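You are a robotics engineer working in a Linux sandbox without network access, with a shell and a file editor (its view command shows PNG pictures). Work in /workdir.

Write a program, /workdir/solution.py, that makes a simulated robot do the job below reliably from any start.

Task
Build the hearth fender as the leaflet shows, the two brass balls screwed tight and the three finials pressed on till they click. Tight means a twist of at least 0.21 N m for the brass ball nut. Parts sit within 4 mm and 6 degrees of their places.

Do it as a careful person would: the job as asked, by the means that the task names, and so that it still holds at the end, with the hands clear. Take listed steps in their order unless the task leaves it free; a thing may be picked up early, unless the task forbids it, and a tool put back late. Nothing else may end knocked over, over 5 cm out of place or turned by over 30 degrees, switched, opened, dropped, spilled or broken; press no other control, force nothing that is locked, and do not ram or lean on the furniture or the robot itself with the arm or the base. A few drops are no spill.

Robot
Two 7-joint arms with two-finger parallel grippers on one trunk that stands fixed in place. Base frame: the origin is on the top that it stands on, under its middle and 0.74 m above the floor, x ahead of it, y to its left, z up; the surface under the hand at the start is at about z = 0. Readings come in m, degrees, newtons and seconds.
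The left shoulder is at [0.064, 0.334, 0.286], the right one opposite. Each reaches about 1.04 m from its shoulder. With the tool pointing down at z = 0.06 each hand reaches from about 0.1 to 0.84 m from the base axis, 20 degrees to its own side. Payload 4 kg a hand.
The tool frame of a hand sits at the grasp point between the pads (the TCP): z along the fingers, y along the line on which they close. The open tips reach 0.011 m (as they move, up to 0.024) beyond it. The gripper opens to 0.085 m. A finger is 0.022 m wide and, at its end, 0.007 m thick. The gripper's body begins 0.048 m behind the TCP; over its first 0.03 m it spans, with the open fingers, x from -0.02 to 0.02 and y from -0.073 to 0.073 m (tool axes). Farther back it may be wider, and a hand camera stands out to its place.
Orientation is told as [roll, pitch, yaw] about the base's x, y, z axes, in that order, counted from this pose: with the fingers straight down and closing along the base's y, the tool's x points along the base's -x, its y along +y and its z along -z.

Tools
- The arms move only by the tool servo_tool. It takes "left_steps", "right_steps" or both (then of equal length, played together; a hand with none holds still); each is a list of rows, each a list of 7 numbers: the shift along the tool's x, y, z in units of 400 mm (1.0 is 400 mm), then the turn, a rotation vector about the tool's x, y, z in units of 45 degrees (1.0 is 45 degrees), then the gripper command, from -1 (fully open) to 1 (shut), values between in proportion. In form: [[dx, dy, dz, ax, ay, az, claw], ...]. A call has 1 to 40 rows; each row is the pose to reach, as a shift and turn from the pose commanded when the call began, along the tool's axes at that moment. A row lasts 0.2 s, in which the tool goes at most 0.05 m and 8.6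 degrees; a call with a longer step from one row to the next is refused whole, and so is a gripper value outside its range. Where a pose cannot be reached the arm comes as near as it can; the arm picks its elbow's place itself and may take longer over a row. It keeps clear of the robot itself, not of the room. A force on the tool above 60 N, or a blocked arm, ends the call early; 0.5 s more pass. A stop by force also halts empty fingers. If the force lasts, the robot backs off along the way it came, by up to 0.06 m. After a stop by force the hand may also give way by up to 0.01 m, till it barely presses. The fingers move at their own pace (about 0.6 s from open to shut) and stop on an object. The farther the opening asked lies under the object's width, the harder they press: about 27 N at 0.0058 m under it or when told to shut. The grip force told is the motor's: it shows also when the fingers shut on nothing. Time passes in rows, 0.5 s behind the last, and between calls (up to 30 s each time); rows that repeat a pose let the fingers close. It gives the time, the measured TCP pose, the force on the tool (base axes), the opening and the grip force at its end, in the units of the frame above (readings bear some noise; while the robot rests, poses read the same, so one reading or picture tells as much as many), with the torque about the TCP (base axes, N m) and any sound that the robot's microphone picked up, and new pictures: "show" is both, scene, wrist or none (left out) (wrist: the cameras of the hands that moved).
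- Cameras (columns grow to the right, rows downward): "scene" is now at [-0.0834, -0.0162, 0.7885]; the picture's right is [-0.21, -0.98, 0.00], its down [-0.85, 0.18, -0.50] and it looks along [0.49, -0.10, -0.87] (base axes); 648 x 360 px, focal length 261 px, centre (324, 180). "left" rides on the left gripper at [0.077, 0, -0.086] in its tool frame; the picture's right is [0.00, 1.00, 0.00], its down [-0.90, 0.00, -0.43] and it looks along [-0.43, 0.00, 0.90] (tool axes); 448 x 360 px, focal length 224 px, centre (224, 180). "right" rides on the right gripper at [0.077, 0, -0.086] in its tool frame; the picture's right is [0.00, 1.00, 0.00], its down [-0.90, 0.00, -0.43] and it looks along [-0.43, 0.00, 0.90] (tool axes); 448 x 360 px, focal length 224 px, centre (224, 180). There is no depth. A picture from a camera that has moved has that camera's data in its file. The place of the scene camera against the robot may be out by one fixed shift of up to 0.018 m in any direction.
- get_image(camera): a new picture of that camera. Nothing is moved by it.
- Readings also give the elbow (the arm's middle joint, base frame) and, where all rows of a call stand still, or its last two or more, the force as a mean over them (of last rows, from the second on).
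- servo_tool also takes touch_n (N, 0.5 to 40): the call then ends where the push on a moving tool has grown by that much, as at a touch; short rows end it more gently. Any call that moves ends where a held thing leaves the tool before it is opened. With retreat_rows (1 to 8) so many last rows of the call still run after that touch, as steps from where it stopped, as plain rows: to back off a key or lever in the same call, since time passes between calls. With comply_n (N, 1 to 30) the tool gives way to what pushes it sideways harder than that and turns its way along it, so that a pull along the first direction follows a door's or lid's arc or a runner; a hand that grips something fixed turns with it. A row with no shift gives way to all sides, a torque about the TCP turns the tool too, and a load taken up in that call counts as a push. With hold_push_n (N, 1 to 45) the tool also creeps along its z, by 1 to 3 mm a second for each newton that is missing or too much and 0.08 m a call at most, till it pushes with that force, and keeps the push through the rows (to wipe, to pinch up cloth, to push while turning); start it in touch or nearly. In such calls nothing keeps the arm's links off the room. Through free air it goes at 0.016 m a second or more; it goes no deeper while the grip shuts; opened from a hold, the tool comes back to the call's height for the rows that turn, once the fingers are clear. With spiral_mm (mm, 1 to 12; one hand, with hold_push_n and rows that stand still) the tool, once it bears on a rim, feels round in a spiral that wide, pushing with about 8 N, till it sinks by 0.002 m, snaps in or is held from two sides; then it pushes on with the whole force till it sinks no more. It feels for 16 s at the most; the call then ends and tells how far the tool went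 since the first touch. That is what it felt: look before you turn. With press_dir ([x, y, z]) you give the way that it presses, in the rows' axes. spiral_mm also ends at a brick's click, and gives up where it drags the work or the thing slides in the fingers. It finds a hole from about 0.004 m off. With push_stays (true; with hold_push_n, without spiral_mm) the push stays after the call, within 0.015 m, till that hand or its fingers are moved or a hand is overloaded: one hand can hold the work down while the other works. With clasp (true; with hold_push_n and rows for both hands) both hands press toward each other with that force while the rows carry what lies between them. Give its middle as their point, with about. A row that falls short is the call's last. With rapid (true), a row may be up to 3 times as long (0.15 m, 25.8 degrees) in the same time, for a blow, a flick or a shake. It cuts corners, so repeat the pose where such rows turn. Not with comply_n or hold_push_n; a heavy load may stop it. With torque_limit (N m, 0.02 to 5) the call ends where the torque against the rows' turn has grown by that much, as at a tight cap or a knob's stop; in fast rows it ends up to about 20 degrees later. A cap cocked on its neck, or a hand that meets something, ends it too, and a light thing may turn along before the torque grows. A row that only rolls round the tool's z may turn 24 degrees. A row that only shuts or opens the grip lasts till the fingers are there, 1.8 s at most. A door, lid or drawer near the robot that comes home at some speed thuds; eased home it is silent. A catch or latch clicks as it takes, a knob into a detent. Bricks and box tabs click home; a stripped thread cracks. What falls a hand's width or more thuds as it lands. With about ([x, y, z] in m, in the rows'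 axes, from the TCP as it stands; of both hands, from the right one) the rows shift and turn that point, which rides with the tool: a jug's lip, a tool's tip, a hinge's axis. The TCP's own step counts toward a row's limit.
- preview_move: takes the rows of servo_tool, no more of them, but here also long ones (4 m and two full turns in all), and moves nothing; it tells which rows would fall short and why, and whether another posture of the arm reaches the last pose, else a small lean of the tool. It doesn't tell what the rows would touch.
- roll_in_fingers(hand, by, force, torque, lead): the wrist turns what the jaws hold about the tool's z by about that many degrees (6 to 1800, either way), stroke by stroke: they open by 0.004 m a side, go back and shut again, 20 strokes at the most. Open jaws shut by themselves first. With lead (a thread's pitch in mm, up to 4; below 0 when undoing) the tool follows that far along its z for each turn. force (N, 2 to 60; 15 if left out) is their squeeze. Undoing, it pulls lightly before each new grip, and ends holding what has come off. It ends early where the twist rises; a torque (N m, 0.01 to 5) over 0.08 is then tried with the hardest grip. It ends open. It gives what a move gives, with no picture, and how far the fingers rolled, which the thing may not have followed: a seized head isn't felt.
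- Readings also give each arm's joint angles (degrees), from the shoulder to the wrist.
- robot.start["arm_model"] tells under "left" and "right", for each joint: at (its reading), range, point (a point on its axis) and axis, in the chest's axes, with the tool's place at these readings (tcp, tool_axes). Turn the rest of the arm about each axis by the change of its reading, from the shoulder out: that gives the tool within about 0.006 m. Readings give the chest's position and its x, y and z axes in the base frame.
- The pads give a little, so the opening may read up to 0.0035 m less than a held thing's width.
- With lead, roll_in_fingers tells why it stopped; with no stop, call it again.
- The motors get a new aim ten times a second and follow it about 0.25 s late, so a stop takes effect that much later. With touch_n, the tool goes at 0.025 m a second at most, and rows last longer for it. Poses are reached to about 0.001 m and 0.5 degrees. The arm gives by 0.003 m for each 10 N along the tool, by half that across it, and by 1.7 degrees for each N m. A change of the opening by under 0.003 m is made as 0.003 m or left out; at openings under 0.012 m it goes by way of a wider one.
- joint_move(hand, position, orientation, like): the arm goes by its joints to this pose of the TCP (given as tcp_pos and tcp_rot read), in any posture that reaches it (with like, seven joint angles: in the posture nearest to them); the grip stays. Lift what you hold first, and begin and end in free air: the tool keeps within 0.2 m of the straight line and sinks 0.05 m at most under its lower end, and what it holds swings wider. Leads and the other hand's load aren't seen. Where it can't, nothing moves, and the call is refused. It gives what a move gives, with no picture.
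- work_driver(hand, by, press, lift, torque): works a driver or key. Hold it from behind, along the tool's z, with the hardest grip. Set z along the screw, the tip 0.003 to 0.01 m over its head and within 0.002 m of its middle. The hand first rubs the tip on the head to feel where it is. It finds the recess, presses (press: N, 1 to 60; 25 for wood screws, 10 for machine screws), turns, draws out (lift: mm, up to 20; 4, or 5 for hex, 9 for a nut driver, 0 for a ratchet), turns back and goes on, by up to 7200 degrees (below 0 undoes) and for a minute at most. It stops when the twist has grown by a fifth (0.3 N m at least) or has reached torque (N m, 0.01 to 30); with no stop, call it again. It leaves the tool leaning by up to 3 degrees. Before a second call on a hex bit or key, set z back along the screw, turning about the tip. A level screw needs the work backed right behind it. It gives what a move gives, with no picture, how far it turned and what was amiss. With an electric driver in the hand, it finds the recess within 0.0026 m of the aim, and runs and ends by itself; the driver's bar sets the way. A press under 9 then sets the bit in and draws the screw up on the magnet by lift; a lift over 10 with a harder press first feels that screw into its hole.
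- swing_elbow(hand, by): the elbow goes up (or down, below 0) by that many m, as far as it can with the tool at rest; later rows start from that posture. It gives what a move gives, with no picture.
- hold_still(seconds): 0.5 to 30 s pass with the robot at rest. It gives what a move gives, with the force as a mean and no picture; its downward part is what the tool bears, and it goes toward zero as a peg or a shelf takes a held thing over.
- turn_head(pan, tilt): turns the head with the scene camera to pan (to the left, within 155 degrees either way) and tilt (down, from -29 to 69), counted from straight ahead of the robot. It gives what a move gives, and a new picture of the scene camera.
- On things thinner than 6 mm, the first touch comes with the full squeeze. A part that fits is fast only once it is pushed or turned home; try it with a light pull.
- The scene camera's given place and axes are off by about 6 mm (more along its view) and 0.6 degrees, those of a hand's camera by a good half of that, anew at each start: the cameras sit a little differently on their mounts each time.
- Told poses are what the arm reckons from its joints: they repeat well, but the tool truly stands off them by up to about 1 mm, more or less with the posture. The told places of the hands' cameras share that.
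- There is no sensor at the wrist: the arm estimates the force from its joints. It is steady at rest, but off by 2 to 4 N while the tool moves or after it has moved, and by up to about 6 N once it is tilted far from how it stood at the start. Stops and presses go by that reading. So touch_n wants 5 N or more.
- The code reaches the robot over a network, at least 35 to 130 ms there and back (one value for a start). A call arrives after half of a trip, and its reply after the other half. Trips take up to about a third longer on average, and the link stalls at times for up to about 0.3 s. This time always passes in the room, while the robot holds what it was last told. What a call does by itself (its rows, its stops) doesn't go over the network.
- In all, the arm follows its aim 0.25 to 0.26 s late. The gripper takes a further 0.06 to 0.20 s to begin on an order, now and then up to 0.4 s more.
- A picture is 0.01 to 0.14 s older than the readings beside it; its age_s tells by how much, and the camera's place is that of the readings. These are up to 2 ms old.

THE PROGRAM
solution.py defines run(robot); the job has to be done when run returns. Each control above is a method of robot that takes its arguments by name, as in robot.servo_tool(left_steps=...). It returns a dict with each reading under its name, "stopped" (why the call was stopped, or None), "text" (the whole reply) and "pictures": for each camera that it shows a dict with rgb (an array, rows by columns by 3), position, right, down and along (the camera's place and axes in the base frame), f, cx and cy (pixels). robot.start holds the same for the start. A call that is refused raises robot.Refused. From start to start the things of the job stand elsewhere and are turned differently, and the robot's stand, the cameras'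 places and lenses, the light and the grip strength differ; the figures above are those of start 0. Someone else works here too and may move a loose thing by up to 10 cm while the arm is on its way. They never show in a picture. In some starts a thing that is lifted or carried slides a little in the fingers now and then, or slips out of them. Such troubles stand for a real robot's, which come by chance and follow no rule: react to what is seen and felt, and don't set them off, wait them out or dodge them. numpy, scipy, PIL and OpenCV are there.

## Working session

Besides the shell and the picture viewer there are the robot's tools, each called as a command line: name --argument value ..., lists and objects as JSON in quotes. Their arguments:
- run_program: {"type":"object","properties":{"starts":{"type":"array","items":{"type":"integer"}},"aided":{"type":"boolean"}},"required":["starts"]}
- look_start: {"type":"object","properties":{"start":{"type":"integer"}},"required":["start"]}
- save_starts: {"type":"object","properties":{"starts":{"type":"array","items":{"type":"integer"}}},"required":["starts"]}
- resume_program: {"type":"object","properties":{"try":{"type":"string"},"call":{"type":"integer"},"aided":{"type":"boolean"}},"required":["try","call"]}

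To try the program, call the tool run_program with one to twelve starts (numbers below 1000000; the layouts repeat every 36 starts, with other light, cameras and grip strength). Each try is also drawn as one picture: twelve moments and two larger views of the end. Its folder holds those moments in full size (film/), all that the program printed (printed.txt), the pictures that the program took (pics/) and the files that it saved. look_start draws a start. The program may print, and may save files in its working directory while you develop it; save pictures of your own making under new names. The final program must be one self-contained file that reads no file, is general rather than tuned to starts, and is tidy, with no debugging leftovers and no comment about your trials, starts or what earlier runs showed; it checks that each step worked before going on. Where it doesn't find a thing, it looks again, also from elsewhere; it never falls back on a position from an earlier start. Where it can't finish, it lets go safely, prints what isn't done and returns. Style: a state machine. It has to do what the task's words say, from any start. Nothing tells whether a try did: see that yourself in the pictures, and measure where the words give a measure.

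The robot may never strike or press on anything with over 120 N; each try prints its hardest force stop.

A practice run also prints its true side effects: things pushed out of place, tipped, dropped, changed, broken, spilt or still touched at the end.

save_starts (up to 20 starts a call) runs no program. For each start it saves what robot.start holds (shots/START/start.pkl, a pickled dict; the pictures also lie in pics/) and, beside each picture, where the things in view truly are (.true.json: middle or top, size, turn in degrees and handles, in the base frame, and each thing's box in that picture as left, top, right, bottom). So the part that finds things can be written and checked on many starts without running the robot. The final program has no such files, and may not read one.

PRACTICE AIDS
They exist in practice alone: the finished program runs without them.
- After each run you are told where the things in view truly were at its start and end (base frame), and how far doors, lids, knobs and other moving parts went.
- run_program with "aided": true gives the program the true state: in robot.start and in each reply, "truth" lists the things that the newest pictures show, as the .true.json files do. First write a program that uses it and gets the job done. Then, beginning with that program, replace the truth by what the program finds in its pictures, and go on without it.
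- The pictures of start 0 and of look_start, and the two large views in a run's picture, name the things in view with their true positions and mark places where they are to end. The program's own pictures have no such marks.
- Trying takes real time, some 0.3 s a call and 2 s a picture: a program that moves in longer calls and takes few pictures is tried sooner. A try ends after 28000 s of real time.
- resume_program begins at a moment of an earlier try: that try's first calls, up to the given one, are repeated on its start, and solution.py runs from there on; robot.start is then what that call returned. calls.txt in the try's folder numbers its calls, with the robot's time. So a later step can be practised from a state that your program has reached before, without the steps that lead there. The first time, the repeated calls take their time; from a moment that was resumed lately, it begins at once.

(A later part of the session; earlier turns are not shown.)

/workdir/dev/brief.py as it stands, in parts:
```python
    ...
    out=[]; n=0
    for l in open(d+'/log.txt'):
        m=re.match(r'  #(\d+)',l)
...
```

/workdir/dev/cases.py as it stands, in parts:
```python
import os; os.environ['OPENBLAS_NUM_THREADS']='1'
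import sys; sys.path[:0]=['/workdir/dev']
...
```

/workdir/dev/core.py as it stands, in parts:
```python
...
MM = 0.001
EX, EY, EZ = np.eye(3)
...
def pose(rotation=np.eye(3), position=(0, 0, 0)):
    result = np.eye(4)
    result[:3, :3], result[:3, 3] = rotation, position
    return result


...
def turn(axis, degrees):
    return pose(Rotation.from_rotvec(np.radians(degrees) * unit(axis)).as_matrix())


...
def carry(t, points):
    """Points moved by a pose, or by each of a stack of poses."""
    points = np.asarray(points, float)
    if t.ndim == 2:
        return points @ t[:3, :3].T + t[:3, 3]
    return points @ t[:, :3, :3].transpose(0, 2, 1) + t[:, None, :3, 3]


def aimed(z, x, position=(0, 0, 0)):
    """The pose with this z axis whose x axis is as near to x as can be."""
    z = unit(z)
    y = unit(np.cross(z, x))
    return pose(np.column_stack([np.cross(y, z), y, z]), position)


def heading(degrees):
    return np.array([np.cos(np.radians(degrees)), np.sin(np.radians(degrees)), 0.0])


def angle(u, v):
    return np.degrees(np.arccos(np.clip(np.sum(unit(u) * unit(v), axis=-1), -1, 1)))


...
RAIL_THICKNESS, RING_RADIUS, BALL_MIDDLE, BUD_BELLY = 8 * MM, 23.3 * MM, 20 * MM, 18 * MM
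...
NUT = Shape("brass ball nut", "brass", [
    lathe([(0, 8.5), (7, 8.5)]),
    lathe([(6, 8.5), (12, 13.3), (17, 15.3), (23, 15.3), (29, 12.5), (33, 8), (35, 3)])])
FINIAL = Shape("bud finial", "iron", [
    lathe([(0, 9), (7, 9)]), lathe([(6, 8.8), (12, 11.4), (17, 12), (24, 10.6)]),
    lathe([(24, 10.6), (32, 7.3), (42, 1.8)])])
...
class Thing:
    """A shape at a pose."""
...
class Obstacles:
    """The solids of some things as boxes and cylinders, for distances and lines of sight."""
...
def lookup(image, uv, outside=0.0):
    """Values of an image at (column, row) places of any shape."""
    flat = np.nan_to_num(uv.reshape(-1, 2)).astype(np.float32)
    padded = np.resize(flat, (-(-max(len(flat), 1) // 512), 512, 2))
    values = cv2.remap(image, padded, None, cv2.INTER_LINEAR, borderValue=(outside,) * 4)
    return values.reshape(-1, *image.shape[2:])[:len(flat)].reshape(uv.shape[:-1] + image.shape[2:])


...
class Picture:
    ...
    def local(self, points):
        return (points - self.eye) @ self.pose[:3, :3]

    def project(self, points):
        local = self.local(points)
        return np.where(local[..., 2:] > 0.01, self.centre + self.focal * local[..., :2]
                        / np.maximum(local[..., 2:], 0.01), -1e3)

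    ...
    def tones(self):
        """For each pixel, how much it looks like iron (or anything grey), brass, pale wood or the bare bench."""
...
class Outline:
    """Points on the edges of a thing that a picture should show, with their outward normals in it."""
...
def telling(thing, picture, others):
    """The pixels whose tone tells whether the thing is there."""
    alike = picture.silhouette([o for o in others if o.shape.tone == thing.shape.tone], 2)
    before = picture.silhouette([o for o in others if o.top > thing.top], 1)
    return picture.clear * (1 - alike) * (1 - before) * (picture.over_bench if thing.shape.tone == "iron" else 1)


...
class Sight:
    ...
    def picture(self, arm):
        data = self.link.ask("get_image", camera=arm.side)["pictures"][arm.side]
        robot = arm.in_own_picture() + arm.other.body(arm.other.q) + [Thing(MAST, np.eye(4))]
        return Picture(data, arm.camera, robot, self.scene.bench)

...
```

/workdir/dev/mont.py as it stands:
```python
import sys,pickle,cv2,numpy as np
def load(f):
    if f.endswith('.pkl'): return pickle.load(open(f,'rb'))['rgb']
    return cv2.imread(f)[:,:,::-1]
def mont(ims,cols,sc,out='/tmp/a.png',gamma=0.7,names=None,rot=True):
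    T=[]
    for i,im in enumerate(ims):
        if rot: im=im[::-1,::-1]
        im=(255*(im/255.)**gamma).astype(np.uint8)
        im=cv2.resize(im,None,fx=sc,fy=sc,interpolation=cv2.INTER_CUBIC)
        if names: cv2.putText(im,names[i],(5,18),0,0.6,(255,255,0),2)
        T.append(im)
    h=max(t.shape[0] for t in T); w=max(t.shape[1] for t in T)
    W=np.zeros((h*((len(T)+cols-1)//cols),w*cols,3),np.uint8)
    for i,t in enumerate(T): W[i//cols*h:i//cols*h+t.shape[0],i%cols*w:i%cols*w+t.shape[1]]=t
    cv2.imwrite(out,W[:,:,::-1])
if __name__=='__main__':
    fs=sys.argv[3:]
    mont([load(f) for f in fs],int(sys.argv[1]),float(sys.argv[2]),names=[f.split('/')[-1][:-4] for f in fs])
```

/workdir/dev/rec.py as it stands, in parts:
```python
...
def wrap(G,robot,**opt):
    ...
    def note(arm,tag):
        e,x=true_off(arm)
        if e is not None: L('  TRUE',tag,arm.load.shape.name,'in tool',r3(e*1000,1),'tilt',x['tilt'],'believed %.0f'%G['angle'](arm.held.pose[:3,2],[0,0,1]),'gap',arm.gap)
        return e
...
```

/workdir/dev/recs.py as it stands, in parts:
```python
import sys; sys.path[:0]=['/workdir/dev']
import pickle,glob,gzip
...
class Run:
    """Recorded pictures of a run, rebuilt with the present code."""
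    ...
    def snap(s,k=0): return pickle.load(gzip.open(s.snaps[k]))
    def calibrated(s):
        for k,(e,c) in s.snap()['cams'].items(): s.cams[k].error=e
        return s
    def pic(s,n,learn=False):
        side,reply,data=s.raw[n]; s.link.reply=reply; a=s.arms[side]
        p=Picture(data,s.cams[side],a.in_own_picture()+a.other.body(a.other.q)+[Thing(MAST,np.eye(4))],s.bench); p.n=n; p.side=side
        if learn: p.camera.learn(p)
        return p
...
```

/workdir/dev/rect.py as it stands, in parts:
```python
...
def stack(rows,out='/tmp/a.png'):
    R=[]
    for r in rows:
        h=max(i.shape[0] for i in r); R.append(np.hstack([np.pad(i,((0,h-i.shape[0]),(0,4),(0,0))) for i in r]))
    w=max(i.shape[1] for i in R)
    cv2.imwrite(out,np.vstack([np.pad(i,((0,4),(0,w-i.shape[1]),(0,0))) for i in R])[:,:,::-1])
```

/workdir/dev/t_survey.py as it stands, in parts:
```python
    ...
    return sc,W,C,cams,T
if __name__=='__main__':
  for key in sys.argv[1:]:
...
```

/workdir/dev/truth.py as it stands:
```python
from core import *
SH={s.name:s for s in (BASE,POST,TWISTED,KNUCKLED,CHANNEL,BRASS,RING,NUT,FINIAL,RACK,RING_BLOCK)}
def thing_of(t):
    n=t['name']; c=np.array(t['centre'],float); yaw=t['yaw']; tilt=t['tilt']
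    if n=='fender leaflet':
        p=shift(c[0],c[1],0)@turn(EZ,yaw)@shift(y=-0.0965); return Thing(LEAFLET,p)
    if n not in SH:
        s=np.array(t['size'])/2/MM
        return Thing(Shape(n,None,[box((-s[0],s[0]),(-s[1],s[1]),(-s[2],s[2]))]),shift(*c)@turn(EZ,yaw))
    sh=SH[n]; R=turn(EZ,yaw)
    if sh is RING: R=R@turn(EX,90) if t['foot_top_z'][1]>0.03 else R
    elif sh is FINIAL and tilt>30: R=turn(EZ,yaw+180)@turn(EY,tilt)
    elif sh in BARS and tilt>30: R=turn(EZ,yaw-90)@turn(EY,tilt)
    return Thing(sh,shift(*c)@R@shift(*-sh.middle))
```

```bash
cd /workdir && cat > /tmp/w/st1.py <<'EOF'
import os; os.environ['OPENBLAS_NUM_THREADS']='1'
import sys; sys.path[:0]=['/workdir/dev']
from recs import *
import time,ast
def load(only=None):
    for d in sorted(glob.glob('/workdir/runs/017_start*')):
        run=d.split('/')[-1]
        if only and run[9:] not in only: continue
        R=Run(run).calibrated(); sn=R.snap()
        for k,(e,c) in sn['cams'].items(): R.cams[k].bench_colour=lambda c=c:c
        things=[Thing(SH[a],p) for a,p,_ in sn['things']]
        for l in open(d+'/log.txt'):
            if 'STUDY' not in l: continue
            name,ns,P=l[len('PRINT STUDY '):].split('|'); name=name.strip(); ns=ast.literal_eval(ns.strip()); P=np.array(ast.literal_eval(P.strip()))
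            part=min((t for t in things if t.shape.name==name),key=lambda t:np.abs(t.pose-P).max())
            tr=[t for n in ns for t in R.truth[n] or () if t['name']==name]
            tr=min(tr,key=lambda t:np.linalg.norm(part.middle-t['centre'])) if tr else None
            yield run[9:],part,[R.pic(n) for n in ns],[t for t in things if t is not part],tr
def crop(p,t,xyz,tone=False,size=64,sc=3):
    k=0.25/np.linalg.norm(xyz-p.eye); c=p.project(xyz); s=sc/k
    M=np.array([[s,0,size*sc/2-s*c[0]],[0,s,size*sc/2-s*c[1]]])
    im=cv2.warpAffine(np.uint8(255*p.tones[t.shape.tone])[...,None].repeat(3,2) if tone else np.uint8(255*(p.rgb/255)**0.7),M,(size*sc,)*2,flags=cv2.INTER_CUBIC)
    o=Outline(t,p,Obstacles([]))
    for (u,v),k in zip(p.project(carry(t.pose,o.points))@M[:,:2].T+M[:,2],o.outer): cv2.circle(im,(int(u*4),int(v*4)),3,(255,0,0) if k else (0,255,0),-1,shift=2)
    return im
if __name__=='__main__':
    ims=[]
    for run,part,views,others,tr in load():
        T=thing_of(tr) if tr else None
        print(run,part.shape.name,len(views),'dips',[round(90-angle(p.eye-part.middle,EZ)) for p in views],'tilt',tr and tr['tilt'],'believed %.0f'%angle(part.pose[:3,2],EZ),'axis err %.0f'%angle(part.pose[:3,2],T.pose[:3,2]) if T else None,'pos',np.round((part.middle-T.middle)*1000,1) if T else None)
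        if part.shape is FINIAL and len(ims)<60:
            ims+=[crop(views[0],part,part.middle),crop(views[0],part,part.middle,True)]
    mont(ims,10,1,gamma=1,rot=False)
EOF
python3 /tmp/w/st1.py
```

```text
101 brass ball nut 3 dips [45, 45, 60] tilt 0 believed 70 axis err 70 pos [ 148.1 -196.    -3.5]
101 brass ball nut 3 dips [45, 45, 45] tilt 0 believed 0 axis err 0 pos [-0.3  2.4 -0.5]
101 bud finial 3 dips [45, 45, 45] tilt 89 believed 89 axis err 1 pos [0.  1.4 0.1]
101 bud finial 3 dips [45, 45, 70] tilt 89 believed 89 axis err 0 pos [0.6 1.1 0.1]
101 bud finial 3 dips [45, 45, 80] tilt 89 believed 89 axis err 1 pos [0.5 2.4 0.1]
105 brass ball nut 3 dips [45, 45, 60] tilt 0 believed 70 axis err 70 pos [61.9 -2.8 -3.4]
105 brass ball nut 3 dips [59, 45, 45] tilt 0 believed 70 axis err 70 pos [ 0.3  0.2 -3.5]
105 brass ball nut 3 dips [45, 45, 59] tilt 0 believed 70 axis err 70 pos [61.9 -2.8 -3.4]
105 brass ball nut 3 dips [59, 45, 45] tilt 0 believed 70 axis err 70 pos [ 0.3  0.2 -3.5]
105 brass ball nut 3 dips [45, 44, 60] tilt 0 believed 70 axis err 70 pos [61.9 -2.8 -3.4]
105 brass ball nut 3 dips [59, 45, 45] tilt 0 believed 70 axis err 70 pos [ 0.3  0.2 -3.5]
105 bud finial 3 dips [60, 45, 80] tilt 89 believed 89 axis err 0 pos [-1.1 -1.   0.1]
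105 bud finial 3 dips [60, 59, 45] tilt 89 believed 89 axis err 1 pos [-0.6 -0.5  0.1]
105 bud finial 3 dips [45, 44, 45] tilt 89 believed 89 axis err 1 pos [ 0.8 -1.8  0.1]
72 brass ball nut 3 dips [44, 44, 44] tilt 0 believed 70 axis err 70 pos [ 1.9 -2.6 -3.5]
72 brass ball nut 3 dips [44, 44, 44] tilt 0 believed 0 axis err 0 pos [197.8  93.1  -0.5]
72 bud finial 3 dips [44, 44, 44] tilt 89 believed 89 axis err 2 pos [1.  0.  0.1]
72 bud finial 3 dips [44, 59, 44] tilt 89 believed 89 axis err 0 pos [0.2 0.4 0.1]
72 bud finial 3 dips [44, 44, 44] tilt 89 believed 89 axis err 0 pos [1.6 2.9 0.1]
74 brass ball nut 3 dips [46, 61, 45] tilt 0 believed 70 axis err 70 pos [ 2.8 -3.4 -3.5]
74 brass ball nut 3 dips [45, 45, 45] tilt 0 believed 0 axis err 0 pos [ 0.4  0.5 -0.5]
74 bud finial 3 dips [45, 45, 45] tilt 89 believed 89 axis err 0 pos [0.1 1.3 0.1]
74 bud finial 3 dips [45, 60, 45] tilt 89 believed 89 axis err 2 pos [1.  0.5 0.1]
74 bud finial 3 dips [60, 45, 60] tilt 89 believed 89 axis err 1 pos [0.4 0.8 0.1]
76 brass ball nut 3 dips [45, 45, 60] tilt 0 believed 70 axis err 70 pos [-69.5  94.1  -3.4]
76 brass ball nut 3 dips [45, 45, 45] tilt 0 believed 0 axis err 0 pos [ 1.3  0.8 -0.5]
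76 bud finial 3 dips [45, 45, 45] tilt 89 believed 89 axis err 1 pos [0.4 1.3 0.1]
76 bud finial 3 dips [45, 45, 44] tilt 89 believed 89 axis err 2 pos [0.8 1.3 0.1]
76 bud finial 3 dips [44, 45, 45] tilt 89 believed 89 axis err 4 pos [0.8 1.5 0.1]
79 brass ball nut 3 dips [45, 45, 45] tilt 0 believed 0 axis err 0 pos [ 0.2 -0.3 -0.5]
79 brass ball nut 3 dips [45, 45, 70] tilt 0 believed 0 axis err 0 pos [ 0.6 -0.7 -0.5]
79 bud finial 3 dips [60, 45, 45] tilt 89 believed 89 axis err 1 pos [-0.3 -0.7  0.1]
79 bud finial 3 dips [45, 45, 45] tilt 89 believed 89 axis err 0 pos [ 0.  -1.2  0.1]
79 bud finial 3 dips [45, 45, 45] tilt 89 believed 89 axis err 0 pos [-0.3 -0.9  0.1]
81 brass ball nut 3 dips [45, 45, 45] tilt 0 believed 0 axis err 0 pos [-0.6  0.  -0.5]
81 brass ball nut 3 dips [45, 45, 80] tilt 0 believed 0 axis err 0 pos [-1.1 -0.8 -0.5]
81 bud finial 3 dips [45, 45, 45] tilt 89 believed 89 axis err 2 pos [-0.9 -0.7  0.1]
81 bud finial 3 dips [45, 45, 45] tilt 89 believed 89 axis err 2 pos [-0.2 -0.4  0.1]
81 bud finial 3 dips [45, 60, 45] tilt 89 believed 89 axis err 1 pos [-1.3 -1.1  0.1]
83 brass ball nut 3 dips [46, 45, 61] tilt 0 believed 70 axis err 70 pos [ 1.  -4.3 -3.5]
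83 brass ball nut 3 dips [45, 45, 81] tilt 0 believed 0 axis err 0 pos [-261.9 -142.9   -0.5]
83 bud finial 3 dips [61, 46, 45] tilt 89 believed 89 axis err 2 pos [1.  0.9 0.1]
83 bud finial 3 dips [45, 45, 61] tilt 89 believed 89 axis err 2 pos [1.2 0.4 0.1]
83 bud finial 3 dips [45, 60, 45] tilt 89 believed 89 axis err 0 pos [0.7 0.5 0.1]
86 brass ball nut 3 dips [80, 45, 45] tilt 0 believed 0 axis err 0 pos [ 1.4 -0.6 -0.5]
86 brass ball nut 3 dips [60, 45, 60] tilt 0 believed 70 axis err 70 pos [ 2.8 -2.4 -3.4]
86 bud finial 3 dips [45, 45, 45] tilt 89 believed 89 axis err 0 pos [0.5 0.1 0.1]
86 bud finial 3 dips [45, 80, 45] tilt 89 believed 89 axis err 1 pos [ 0.5 -0.5  0.1]
86 bud finial 3 dips [45, 45, 45] tilt 89 believed 89 axis err 2 pos [-1.2  0.1  0.1]
88 brass ball nut 3 dips [45, 45, 45] tilt 0 believed 0 axis err 0 pos [ 1.4  1.9 -0.5]
88 brass ball nut 3 dips [45, 45, 45] tilt 0 believed 0 axis err 0 pos [ 0.8 -0.  -0.5]
88 bud finial 3 dips [45, 45, 45] tilt 89 believed 89 axis err 1 pos [0.9 0.5 0.1]
88 bud finial 3 dips [45, 45, 45] tilt 89 believed 89 axis err 1 pos [1.  1.8 0.1]
88 bud finial 3 dips [45, 60, 80] tilt 89 believed 89 axis err 1 pos [1.6 0.9 0.1]
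93 brass ball nut 3 dips [46, 46, 46] tilt 0 believed 0 axis err 0 pos [ 0.7 -0.5 -0.5]
93 brass ball nut 3 dips [46, 61, 46] tilt 0 believed 70 axis err 70 pos [168.2   6.4  -3.5]
93 bud finial 3 dips [46, 46, 46] tilt 89 believed 89 axis err 0 pos [0.6 1.  0.1]
93 bud finial 3 dips [46, 46, 46] tilt 89 believed 89 axis err 2 pos [ 0.8 -1.2  0.1]
93 bud finial 3 dips [46, 61, 46] tilt 89 believed 89 axis err 0 pos [0.8 0.9 0.1]
95 brass ball nut 3 dips [46, 46, 46] tilt 0 believed 70 axis err 70 pos [-1.3 -0.4 -3.4]
95 brass ball nut 3 dips [46, 46, 81] tilt 0 believed 0 axis err 0 pos [-0.3 -0.1 -0.5]
95 bud finial 3 dips [61, 46, 46] tilt 89 believed 89 axis err 4 pos [-0.8  0.3  0.1]
95 bud finial 3 dips [46, 46, 45] tilt 89 believed 89 axis err 0 pos [-1.  -0.9  0.1]
95 bud finial 3 dips [69, 69, 69] tilt 89 believed 89 axis err 2 pos [-0.8  0.2  0.1]
```

```bash
cd /workdir && cat > /tmp/w/st2.py <<'EOF'
from st1 import *
WAYS=np.array([heading(a) for a in range(0,360,10)])
def extents(part,centre,picture,others):
    frame=aimed(centre-picture.eye,picture.pose[:3,0],centre)
    steps=np.arange(-100,101)*0.35*MM; grid=np.stack(np.meshgrid(steps,steps,0),-1)[:,:,0]
    uv=picture.project(carry(frame,grid)); usable=lookup(telling(part,picture,others),uv)
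    blobs=ndimage.label(ndimage.binary_fill_holes(lookup(picture.tones[part.shape.tone],uv)*usable>0.5))[0]
    blob=blobs==blobs[100,100]
    if not blobs[100,100] or usable[ndimage.binary_dilation(blob,iterations=3)].min()<0.5: return None
    return frame,(grid[blob]@WAYS.T).max(0)
def misfits(part,turns,views,others,mid):
    corners=carry(turns,part.shape.vertices-mid*EZ); basis=np.column_stack([np.ones(36),WAYS[:,:2]]); P=np.eye(36)-basis@np.linalg.pinv(basis); tot=0; n=0; per=[]
    for p in views:
        e=extents(part,carry(part.pose,mid*EZ),p,others)
        if e is None: continue
        frame,ext=e; local=corners@frame[:3,:3]; local=local/(1+local[...,2:]/np.linalg.norm(frame[:3,3]-p.eye))
        per.append(((((local@WAYS.T).max(1)-ext)@P/MM)**2).mean(1))
    return np.array(per)
if __name__=='__main__':
    turns=np.array([np.eye(4)]+[turn(EZ,yaw)@turn(EY,tilt) for tilt in range(60,181,10) for yaw in range(0,360,10)]); ims=[]; names=[]
    for run,part,views,others,tr in load():
        mid=BALL_MIDDLE if part.shape is NUT else BUD_BELLY
        per=misfits(part,turns,views,others,mid)
        if not len(per): print(run,part.shape.name,'none'); continue
        m=np.sqrt(per.mean(0)); k=m[1:].argmin()+1; far=angle(turns[:,:3,2],turns[k,:3,2])>35; far[0]=0
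        T=thing_of(tr) if tr else None; ok=T and np.linalg.norm(T.middle-part.middle)<0.012
        print(run,part.shape.name,len(per),'bel %.0f'%angle(part.pose[:3,2],EZ),'upright %.2f best %.2f'%(m[0],m[k]),np.sqrt(per[:,k]).round(2),'tilt %.0f'%angle(turns[k,:3,2],EZ),'rival %.2f'%m[far].min(),'err %.0f'%angle(turns[k if m[k]<m[0] else 0,:3,2],T.pose[:3,2]) if ok else 'no truth', 'vs bel %.0f'%angle(turns[k,:3,2],part.pose[:3,2]))
        if part.shape is NUT and run!='105':
            ims+=[crop(v,part,part.middle) for v in views[:2]]
    mont(ims,10,1,gamma=1,rot=False)
EOF
cd /tmp/w && python3 st2.py
```

```text
101 brass ball nut 3 bel 70 upright 0.30 best 0.87 [1.08 0.97 0.41] tilt 170 rival 1.16 no truth vs bel 105
101 brass ball nut 3 bel 0 upright 0.37 best 0.90 [0.89 1.   0.82] tilt 170 rival 1.20 err 0 vs bel 170
101 bud finial 3 bel 89 upright 5.43 best 0.76 [0.6  0.94 0.7 ] tilt 90 rival 2.15 err 4 vs bel 5
101 bud finial 3 bel 89 upright 4.93 best 1.41 [1.73 1.42 0.99] tilt 80 rival 1.63 err 9 vs bel 9
101 bud finial 3 bel 89 upright 3.70 best 1.42 [0.62 2.16 1.  ] tilt 90 rival 1.94 err 4 vs bel 4
105 brass ball nut 3 bel 70 upright 0.30 best 0.82 [0.97 0.96 0.36] tilt 170 rival 1.05 no truth vs bel 103
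105 brass ball nut 3 bel 70 upright 0.25 best 0.84 [0.25 1.01 1.02] tilt 170 rival 0.96 err 0 vs bel 117
105 brass ball nut 3 bel 70 upright 0.34 best 0.79 [0.85 0.9  0.59] tilt 180 rival 1.06 no truth vs bel 110
105 brass ball nut 3 bel 70 upright 0.27 best 0.84 [0.29 1.04 0.99] tilt 170 rival 0.98 err 0 vs bel 117
105 brass ball nut 3 bel 70 upright 0.27 best 0.81 [0.89 0.93 0.57] tilt 180 rival 1.06 no truth vs bel 110
105 brass ball nut 3 bel 70 upright 0.25 best 0.83 [0.17 1.02 1.  ] tilt 170 rival 0.97 err 0 vs bel 117
105 bud finial 3 bel 89 upright 5.24 best 0.53 [0.44 0.55 0.58] tilt 90 rival 2.13 err 3 vs bel 3
105 bud finial 3 bel 89 upright 4.07 best 0.66 [0.59 0.6  0.79] tilt 90 rival 1.80 err 3 vs bel 4
105 bud finial 3 bel 89 upright 5.88 best 0.51 [0.48 0.63 0.42] tilt 90 rival 1.96 err 2 vs bel 1
72 brass ball nut 3 bel 70 upright 0.38 best 0.99 [1.11 0.95 0.89] tilt 180 rival 1.21 err 0 vs bel 110
72 brass ball nut none
72 bud finial 3 bel 89 upright 4.93 best 0.82 [0.87 0.89 0.67] tilt 90 rival 1.58 err 4 vs bel 2
72 bud finial 3 bel 89 upright 3.92 best 0.65 [0.69 0.76 0.47] tilt 90 rival 1.57 err 4 vs bel 4
72 bud finial 3 bel 89 upright 5.43 best 0.93 [1.25 0.59 0.84] tilt 90 rival 2.17 err 4 vs bel 4
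74 brass ball nut 3 bel 70 upright 0.36 best 0.77 [0.84 0.38 0.96] tilt 170 rival 1.05 err 0 vs bel 100
74 brass ball nut 3 bel 0 upright 0.27 best 0.92 [0.89 1.   0.85] tilt 180 rival 1.28 err 0 vs bel 180
74 bud finial 3 bel 89 upright 5.43 best 0.64 [0.67 0.61 0.63] tilt 90 rival 1.63 err 3 vs bel 3
74 bud finial 3 bel 89 upright 4.81 best 1.50 [0.99 1.32 2.01] tilt 80 rival 2.46 err 10 vs bel 11
74 bud finial 3 bel 89 upright 3.70 best 0.91 [0.78 1.13 0.78] tilt 90 rival 1.71 err 5 vs bel 7
76 brass ball nut 3 bel 70 upright 0.30 best 0.85 [1.01 1.03 0.33] tilt 170 rival 1.09 no truth vs bel 120
76 brass ball nut 3 bel 0 upright 0.34 best 0.95 [1.04 0.89 0.9 ] tilt 180 rival 1.21 err 0 vs bel 180
76 bud finial 3 bel 89 upright 4.90 best 0.48 [0.53 0.44 0.48] tilt 90 rival 1.59 err 2 vs bel 1
76 bud finial 3 bel 89 upright 5.65 best 0.86 [1.28 0.64 0.4 ] tilt 90 rival 1.96 err 2 vs bel 1
76 bud finial 3 bel 89 upright 4.30 best 0.71 [0.82 0.74 0.54] tilt 90 rival 1.66 err 4 vs bel 1
79 brass ball nut 3 bel 0 upright 0.31 best 0.91 [0.97 0.84 0.91] tilt 180 rival 1.16 err 0 vs bel 180
79 brass ball nut 3 bel 0 upright 0.25 best 0.76 [0.88 0.92 0.34] tilt 160 rival 0.98 err 0 vs bel 160
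79 bud finial 3 bel 89 upright 4.50 best 0.62 [0.49 0.77 0.59] tilt 90 rival 1.88 err 4 vs bel 5
79 bud finial 3 bel 89 upright 6.20 best 0.54 [0.71 0.44 0.43] tilt 90 rival 2.14 err 1 vs bel 1
79 bud finial 3 bel 89 upright 3.36 best 0.49 [0.57 0.5  0.41] tilt 90 rival 1.23 err 2 vs bel 2
81 brass ball nut 3 bel 0 upright 0.31 best 0.96 [0.91 1.03 0.93] tilt 180 rival 1.02 err 0 vs bel 180
81 brass ball nut 3 bel 0 upright 0.32 best 0.77 [0.99 0.88 0.17] tilt 180 rival 1.01 err 0 vs bel 180
81 bud finial 3 bel 89 upright 5.42 best 0.55 [0.36 0.39 0.79] tilt 90 rival 1.81 err 2 vs bel 4
81 bud finial 3 bel 89 upright 5.75 best 0.69 [0.62 0.41 0.94] tilt 90 rival 2.01 err 1 vs bel 3
81 bud finial 3 bel 89 upright 4.88 best 0.53 [0.45 0.62 0.5 ] tilt 90 rival 1.94 err 1 vs bel 1
83 brass ball nut 3 bel 70 upright 0.37 best 0.79 [0.87 0.96 0.43] tilt 170 rival 0.94 err 0 vs bel 100
83 brass ball nut 3 bel 0 upright 0.44 best 0.74 [0.82 0.88 0.46] tilt 170 rival 0.94 no truth vs bel 170
83 bud finial 3 bel 89 upright 5.03 best 0.66 [0.7  0.69 0.57] tilt 90 rival 1.83 err 1 vs bel 3
83 bud finial 3 bel 89 upright 5.02 best 1.10 [1.36 0.82 1.06] tilt 90 rival 1.97 err 7 vs bel 9
83 bud finial 3 bel 89 upright 4.21 best 1.65 [2.38 1.35 0.84] tilt 100 rival 2.10 err 11 vs bel 11
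86 brass ball nut 1 bel 0 upright 1.44 best 0.85 [0.85] tilt 110 rival 0.89 err 110 vs bel 110
86 brass ball nut 3 bel 70 upright 0.31 best 0.78 [0.58 1.09 0.56] tilt 180 rival 1.04 err 0 vs bel 110
86 bud finial 3 bel 89 upright 3.99 best 0.47 [0.43 0.51 0.45] tilt 90 rival 1.61 err 1 vs bel 1
86 bud finial 3 bel 89 upright 3.96 best 1.42 [1.03 1.14 1.92] tilt 110 rival 1.54 err 21 vs bel 21
86 bud finial 3 bel 89 upright 5.67 best 1.12 [1.04 1.22 1.11] tilt 80 rival 2.26 err 10 vs bel 9
88 brass ball nut 3 bel 0 upright 0.30 best 0.92 [0.97 0.89 0.9 ] tilt 170 rival 1.18 err 0 vs bel 170
88 brass ball nut 3 bel 0 upright 0.29 best 0.91 [0.89 0.89 0.96] tilt 180 rival 1.21 err 0 vs bel 180
88 bud finial 2 bel 89 upright 5.93 best 0.66 [0.77 0.54] tilt 90 rival 2.09 err 6 vs bel 5
88 bud finial 3 bel 89 upright 5.69 best 0.58 [0.55 0.59 0.6 ] tilt 90 rival 1.92 err 4 vs bel 5
88 bud finial 3 bel 89 upright 4.66 best 0.74 [0.23 1.06 0.66] tilt 90 rival 2.11 err 1 vs bel 2
93 brass ball nut 3 bel 0 upright 0.33 best 0.87 [0.85 0.84 0.91] tilt 180 rival 1.03 err 0 vs bel 180
93 brass ball nut 3 bel 70 upright 0.66 best 0.87 [0.94 0.56 1.03] tilt 170 rival 1.08 no truth vs bel 100
93 bud finial 3 bel 89 upright 5.42 best 0.54 [0.66 0.42 0.52] tilt 90 rival 1.91 err 4 vs bel 5
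93 bud finial 3 bel 89 upright 5.34 best 0.90 [0.45 1.23 0.85] tilt 90 rival 1.98 err 1 vs bel 1
93 bud finial 3 bel 89 upright 4.35 best 0.53 [0.43 0.64 0.5 ] tilt 90 rival 1.82 err 3 vs bel 3
95 brass ball nut 3 bel 70 upright 0.32 best 0.96 [0.94 0.86 1.05] tilt 180 rival 1.14 err 0 vs bel 110
95 brass ball nut 3 bel 0 upright 0.27 best 0.74 [0.85 0.93 0.24] tilt 170 rival 0.90 err 0 vs bel 170
95 bud finial 3 bel 89 upright 5.14 best 1.77 [0.78 1.91 2.26] tilt 100 rival 2.31 err 13 vs bel 16
95 bud finial 3 bel 89 upright 5.05 best 1.19 [1.07 0.72 1.62] tilt 100 rival 1.81 err 14 vs bel 13
95 bud finial 3 bel 89 upright 3.14 best 0.74 [1.04 0.56 0.51] tilt 80 rival 0.99 err 10 vs bel 9
```

View /tmp/a.png

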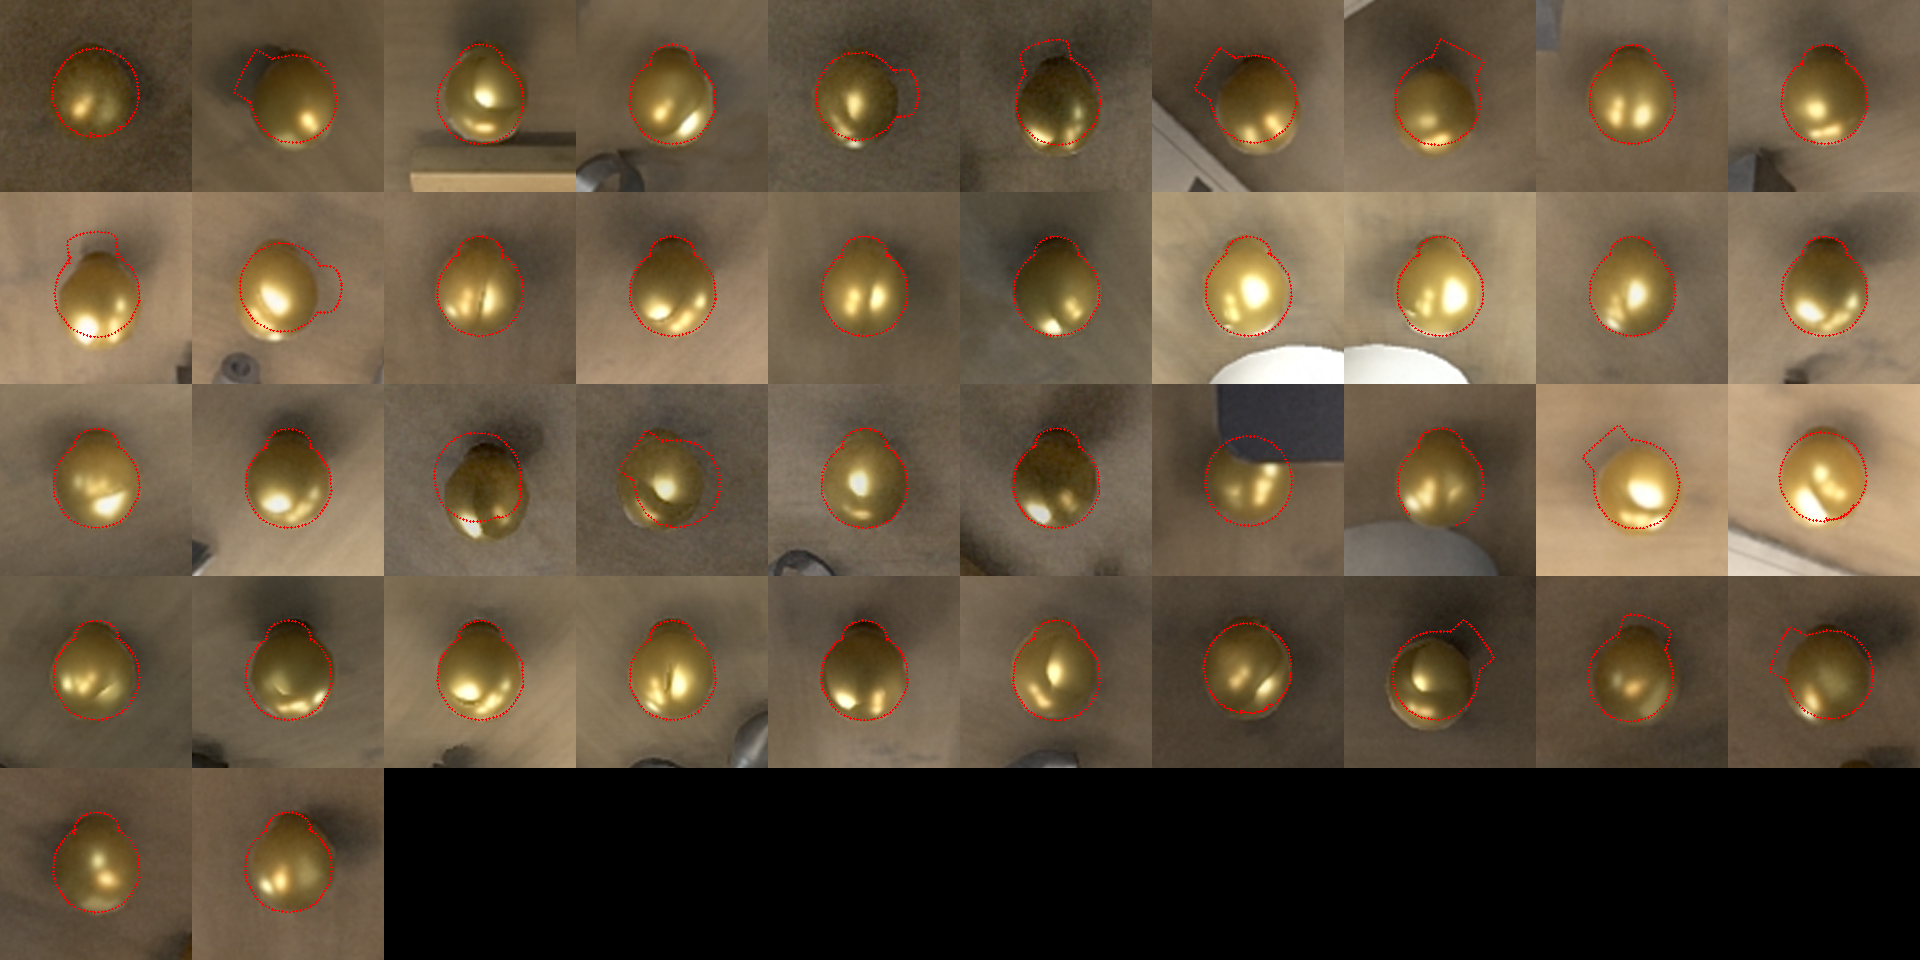

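```bash
cd /workdir && cat src/f_plans.py
```

```text
# ----------------------------------------------------------------------------- plans

APPROACH, TIP_ROOM = 0.07, 1.5 * MM
FROM_ABOVE = pose(TOOL_DOWN)
BALANCE = 92 * MM       # a bar's centre of mass, over its foot


@functools.cache
def twins(shape):
    """The turns that leave a part looking the same."""
    if shape in RAILS:
        turns = [np.eye(4), turn(EZ, 180)]
        return np.array(turns + [t @ shift(z=RAIL_THICKNESS) @ turn(EX, 180) for t in turns if shape is BRASS])
    turns = [turn(EZ, a) for a in range(0, 360, 90 if shape in BARS else 15)]
    return np.array(turns + [t @ turn(EX, 180) for t in turns if shape is RING])


def levelled(shape, at):
    """The pose of a lying part, rolled about its axis till its y axis is level."""
    if shape in RAILS or abs(at[2, 2]) > 0.97:
        return at
    return aimed(at[:3, 2], -EZ, at[:3, 3])


class Hold:
    """A way to hold a part: the point between the pads with the tool's axes, and how deep it lies in the fingers."""

    def __init__(self, frame, width, depth, cost, lever=0.0):
        self.frame, self.width, self.depth, self.cost, self.lever = frame, width * MM, depth * MM, cost, lever
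        self.tool = frame @ shift(z=self.depth - tip_reach(self.width))

    def clears(self, shape):
        """Whether only the pads touch the part."""
        hand = Obstacles([Thing(hand_shape(round(self.width / MM) + 3), self.tool)])
        return hand.clearance(shape.spheres[None, :, :3], shape.spheres[:, 3])[0] > 0


@functools.cache
def holds(shape):
    def leaning(x, z, *leans):
        return [(shift(x * MM, 0, z * MM) @ turn(EY, lean) @ FROM_ABOVE, abs(lean))
                for lean in sorted({*leans, *(-np.array(leans))})]

    some = 0, 15, 25, 35, 45, 55, 65
    if shape in BARS:
        spots = [(160, 19, 0), (166, 12, 0.2), (140, 14, 0.3), (90 if shape is POST else 115, 11, 0.5), (42, 11, 2)]
        ways = [Hold(frame, 12, depth, cost, abs(z * MM - BALANCE))
                for z, depth, cost in spots for frame, _ in leaning(0, z, *some, 75, 90, 110)]
    elif shape in RAILS:
        ways = [Hold(frame, 26 if shape is CHANNEL else 24, 6, abs(x) / 30 + lean / 20)
                for x in (0, 15, -15, 30, -30) for frame, lean in leaning(x, 7, *some[:4])]
    elif shape is RING:
        ways = [Hold(turn(EX, 90) @ shift(z=RING_RADIUS) @ FROM_ABOVE, 12, depth, cost)
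                for depth, cost in ((24, 0), (14, 0.4))]
        ways += [Hold(frame, 47, 8, 1) for frame, _ in leaning(0, 0, *some, 75, 90)]
    else:
        height, width = (BALL_MIDDLE, 31) if shape is NUT else (BUD_BELLY, 24)
        ways = [Hold(frame, width, 10, 0) for frame, _ in leaning(0, height / MM, *some, 75, 90, 115, 135)]
    return [hold for hold in ways if hold.clears(shape)]


def awkwardness(tools):
    """The cost of leaning a tool, and of tilting the line on which its fingers close."""
    lean, tilt = angle(tools[..., :3, 2], -EZ), np.abs(tools[..., 2, 1])
    return np.where((lean < 93) & (tilt < 0.75), (lean / 48) ** 2 + 5 * tilt, np.inf)


def off_the_bench(tool, width):
    """The tool, raised where its finger tips would meet the bench."""
    side = width / 2 + 14 * MM
    corners = list(itertools.product((-11 * MM, 11 * MM), (-side, side), [tip_reach(width)]))
    return shift(z=max(0.0, TIP_ROOM - carry(tool, corners)[:, 2].min())) @ tool


class Reach:
    """The straight stretches of an arm from free air to a part and back, with the fingers' opening."""

    def __init__(self, arm, poses, postures, opening, cost):
        self.arm, self.poses, self.postures, self.opening, self.cost = arm, poses, postures, opening, cost


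class Station:
    """A pose of a part, from which it is lifted by rise or to which it is lowered."""

    def __init__(self, planner, shape, at, rise, taking):
        self.planner, self.shape, self.pose, self.rise, self.taking = planner, shape, at, rise, taking
        self.reaches = {}

    def grips(self):
        """The ways to take the part here, the easiest first: (cost, hold, tool in the part's frame)."""
        found, lying = [], np.hypot(*self.pose[:2, 2])
        for hold in (h for h in holds(self.shape) if h.lever * lying < 0.052):
            tools = self.pose @ twins(self.shape) @ hold.tool
            for tool, cost in zip(tools, awkwardness(tools)):
                if cost < 4:
                    raised = off_the_bench(tool, hold.width)
                    bite = hold.depth + (raised[2, 3] - tool[2, 3]) * tool[2, 2]
                    if bite > 2.5 * MM and raised[2, 3] - tool[2, 3] < 8 * MM:
                        cost += hold.cost + 40 * hold.lever * lying + max(0, 1 - bite / (5 * MM))
                        found.append((cost, hold, inverse(self.pose) @ raised))
        return sorted(found, key=lambda grip: grip[0])

    def reach(self, arm, tool, width):
        key = arm.side, np.round(tool[:3] * 2000).astype(int).tobytes()
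        if key not in self.reaches:
            self.reaches[key] = self.solve(arm, tool, width)
        return self.reaches[key]

    def solve(self, arm, tool, width):
        poses = [tool @ shift(z=-APPROACH), tool, shift(z=self.rise) @ tool][::1 if self.taking else -1]
        if not all(arm.chain.spans(p) for p in poses) or self.planner.shuns(arm, tool):
            return None
        room, need = self.planner.rooms[arm], self.planner.margin
        upward = [shift(z=z) @ tool for z in (0, 0.012, 0.028, *np.arange(0.05, self.rise, 0.03))]
        backward = [tool @ shift(z=-back) for back in (0, 0.012, 0.028, 0.048, APPROACH)]
        shut = room.around(hand_shape(round(width / MM)).spheres, upward).min()
        openings = []
        for k, play in enumerate(((24, 14, 8) if self.taking else (16, 8)) if shut > need else ()):
            free = min(shut, room.around(hand_shape(round(width / MM) + play).spheres, backward).min())
            if free > need:
                openings.append((0.3 * k + max(0, 1 - free / (8 * MM)), width + play * MM))
        if not openings:
            return None
        way = poses[:1] + [p for a, b in zip(poses, poses[1:]) for p in line(a, b, 0.08)]
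        postures, strain = arm.postures_along(way, room)
        if not len(postures):
            return None
        cost, opening = min(openings)
        return Reach(arm, poses, postures, opening, cost + strain)

    def leaving(self, arm, grip, width, limit=np.inf):
        """The best reach that leaves the part here, held with this tool pose in its frame: (cost, reach, twin)."""
        tools, best = self.pose @ twins(self.shape) @ grip, None
        costs = awkwardness(tools)
        for k in np.argsort(costs):
            if not costs[k] < limit:
                break
            reach = self.reach(arm, tools[k], width)
            if reach and costs[k] + reach.cost < limit:
                best = costs[k] + reach.cost, reach, twins(self.shape)[k]
                limit = best[0] - 0.1
        return best


class Move:
    """A part's way from where it lies to a goal, which is a slot of the fender or a place to regrip it."""

    def __init__(self, part, hold, grip, pick, goal, cost):
        self.part, self.hold, self.grip, self.pick, self.goal, self.cost = part, hold, grip, pick, goal, cost
        self.arm, self.slot, self.tries = pick.arm, None, 0

    @property
    def is_held(self):
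        return -5 * MM < self.arm.gap - self.hold.width < 6 * MM

    @property
    def entry(self):
        """So high over its goal the part meets what it goes into or onto."""
        in_rack = self.part.shape in BARS and self.goal[2, 2] > 0.9
        return self.slot.entry if self.slot else (RACK_TOP - RACK_FLOOR) * in_rack


class Planner:
    """Plans the moves of one part, with a margin around the hand. It avoids the reaches that have failed."""

    def __init__(self, scene, arms, part, failed, margin=3 * MM):
        self.scene, self.arms, self.part, self.failed, self.margin = scene, arms, part, failed, margin
        self.others = scene.without(part)
        part.pose = levelled(part.shape, part.pose)
        self.rooms = {arm: Room(arm, self.others, scene) for arm in arms}

    def shuns(self, arm, tool):
        return any(other is arm and np.less(apart(tool, at), (0.01, 8)).all() for other, at in self.failed)

    def station(self, at, taking):
        """A pose on the bench or in the bar block."""
        upright = self.part.shape in BARS and at[2, 2] > 0.9
        return Station(self, self.part.shape, levelled(self.part.shape, at), 0.07 if upright else 0.055, taking)

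    def start(self):
        return self.station(self.part.pose, True)

    def seat(self, slot):
        return Station(self, slot.shape, self.scene.seat(slot), slot.rise, False)

    @staticmethod
    def suits(slot, hold):
        """Nuts are turned about the tool's axis; rings go between the bars only when held by their faces."""
        if slot.shape is NUT:
            return hold.frame[2, 2] < -0.999
        return slot.shape is not RING or hold.width < 0.02

    def transfer(self, start, end, slot=None, limit=9.0):
        """The best move between two stations."""
        grips = [(cost + awkwardness(end.pose @ twins(end.shape) @ grip).min(), cost, hold, grip)
                 for cost, hold, grip in start.grips if slot is None or self.suits(slot, hold)]
        best = None
        for least, cost, hold, grip in sorted(grips, key=lambda g: g[0]):
            if least + 0.8 > limit:
                break
            for arm in self.arms:
                pick = start.reach(arm, start.pose @ grip, hold.width)
                put = pick and end.leaving(arm, grip, hold.width, limit - cost - pick.cost)
                if put:
                    limit = cost + pick.cost + put[0]
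                    best = Move(self.part, hold, grip, pick, end.pose, limit)
                    best.slot = slot
        return best

    def can_take(self):
        return any(self.start.reach(arm, self.start.pose @ grip, hold.width)
                   for _, hold, grip in self.start.grips for arm in self.arms)

    def free_spots(self):
        """Roomy places on the bench that lie well for both arms, or for one of them."""
        grid = np.stack(np.meshgrid(np.arange(0.1, 0.8, 0.025), np.arange(-0.7, 0.7, 0.025), 0.0), -1).reshape(-1, 3)
        grid = grid[self.scene.bench.contains(grid, 0.08)]
        stalks = grid[:, None] + np.outer((0.015, 0.06, 0.12), EZ)
        free = np.minimum(Obstacles(self.others + [Thing(MAST, np.eye(4))]).clearance(stalks, np.zeros(3), 0.1),
                          self.scene.clutter.clearance(stalks, np.zeros(3), 0.1))
        stretch = [np.abs(np.linalg.norm((grid - arm.chain.shoulder)[:, :2], axis=1) - 0.47) for arm in self.arms]
        costs, spots = [np.where(free > 0.04, s - 2 * free, np.inf) for s in (np.max(stretch, 0), *stretch)], []
        for cost in costs * 4:
            if np.isfinite(cost.min()):
                spots.append(grid[cost.argmin()])
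                for other in costs:
                    other[np.linalg.norm(grid - spots[-1], axis=1) < 0.07] = np.inf
        return spots

    def resting_places(self, any_way=False):
        """Groups of poses in which the part can be set down."""
        shape = self.part.shape
        if shape in BARS:
            holes = [Thing(shape, rack.pose @ shift(x * MM, 0, RACK_FLOOR))
                     for rack in self.scene.of(RACK) for x in RACK_PLACES]
            yield [hole.pose for hole in holes if not blockers(hole, 0.07, self.scene.loose(), self.part)]
        steady = [rest for rest in rests(shape) if (shape not in BARS or rest[2, 2] < 0.5)]
        room = self.rooms[self.arms[0]]
        for spot in self.free_spots():
            poses = [shift(*spot) @ turn(EZ, yaw) @ rest for rest in steady[:2 if shape is FINIAL or any_way else 1]
                     for yaw in range(0, 360, 30 if abs(rest[2, 2]) < 0.9 or shape in RAILS else 360)]
            lifted = [shift(z=0.02) @ at for at in poses]
            yield [at for at, free in zip(poses, room.around(shape.spheres, lifted))
                   if free > 0.015 and self.scene.bench.contains(carry(at, shape.vertices), 0.04).all()]

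    def direct(self, slot):
        return self.transfer(self.start, self.seat(slot), slot)

    def by_regrip(self, slot):
        """The first of two moves, between which the part is set down. Without a slot, a move out of the way."""
        seat, best, limit = slot and self.seat(slot), None, 16.0
        for places in self.resting_places() if self.can_take() else ():
            for at in (p for p in places if not np.less(apart(p, self.part.pose), (0.03, 20)).all()):
                second = seat and self.transfer(self.station(at, True), seat, slot, min(7.0, limit - 2))
                rest = second.cost if second else 0
                first = (second or not slot) and self.transfer(self.start, self.station(at, False), None, limit - rest)
                if first:
                    best, limit = first, first.cost + rest
            if best:
                break
        return best


def blockers(thing, rise, loose, itself):
    """The loose parts that a thing would meet on its way straight up."""
    way = np.array([shift(z=z) @ thing.pose for z in np.arange(0.01, rise, 0.008)])
    spheres = thing.shape.spheres
    return [other for other in loose if other is not itself
            and Obstacles([other]).clearance(carry(way, spheres[:, :3]), spheres[:, 3]).min() < -3 * MM]


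def viewpoints(arm, room, target, distance, taken, steep, across, best_dip):
    """Postures from which the hand's camera sees a point, the best first; they differ from the camera poses taken.

    With steep, the distance is the camera's height, and it looks straight down or else aslant along across.
    """
    options = []
    for azimuth, dip in itertools.product(range(0, 360, 30), (90, 72, 55, 108, 125) if steep else (80, 60, 45, 110)):
        cos, sin = np.cos(np.radians(dip)), np.sin(np.radians(dip))
        view, down = cos * heading(azimuth) - sin * EZ, sin * heading(azimuth) + cos * EZ
        camera = aimed(view, np.cross(down, view), target - view * distance / (sin if steep else 1)) @ turn(EX, -14)
        tool = camera @ inverse(CAMERA_MOUNT)
        if not arm.chain.spans(tool) or room.around(arm.spheres()[0], [tool])[0] < 0.025:
            continue
        postures, cost = arm.postures_along([tool], room)
        if len(postures):
            cost += 0.4 * np.abs(postures[0] - arm.q).max()
            if steep:
                cost += abs(90 - dip) / 15 if across is None else 12 * max(0, 0.48 - abs(view @ across))
            else:
                cost += abs(dip - best_dip) / 40 + 4 * room.screens(camera[:3, 3], target - 0.03 * view)
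            for other in taken:
                cost += 3 * max(0, 1 - angle(view, target - other[:3, 3]) / 45)
                cost += 2 * max(0, 1 - apart(camera, other)[1] / 100)
            options.append((cost, len(options), postures[0]))
    return [(cost, q) for cost, _, q in sorted(options)]
```

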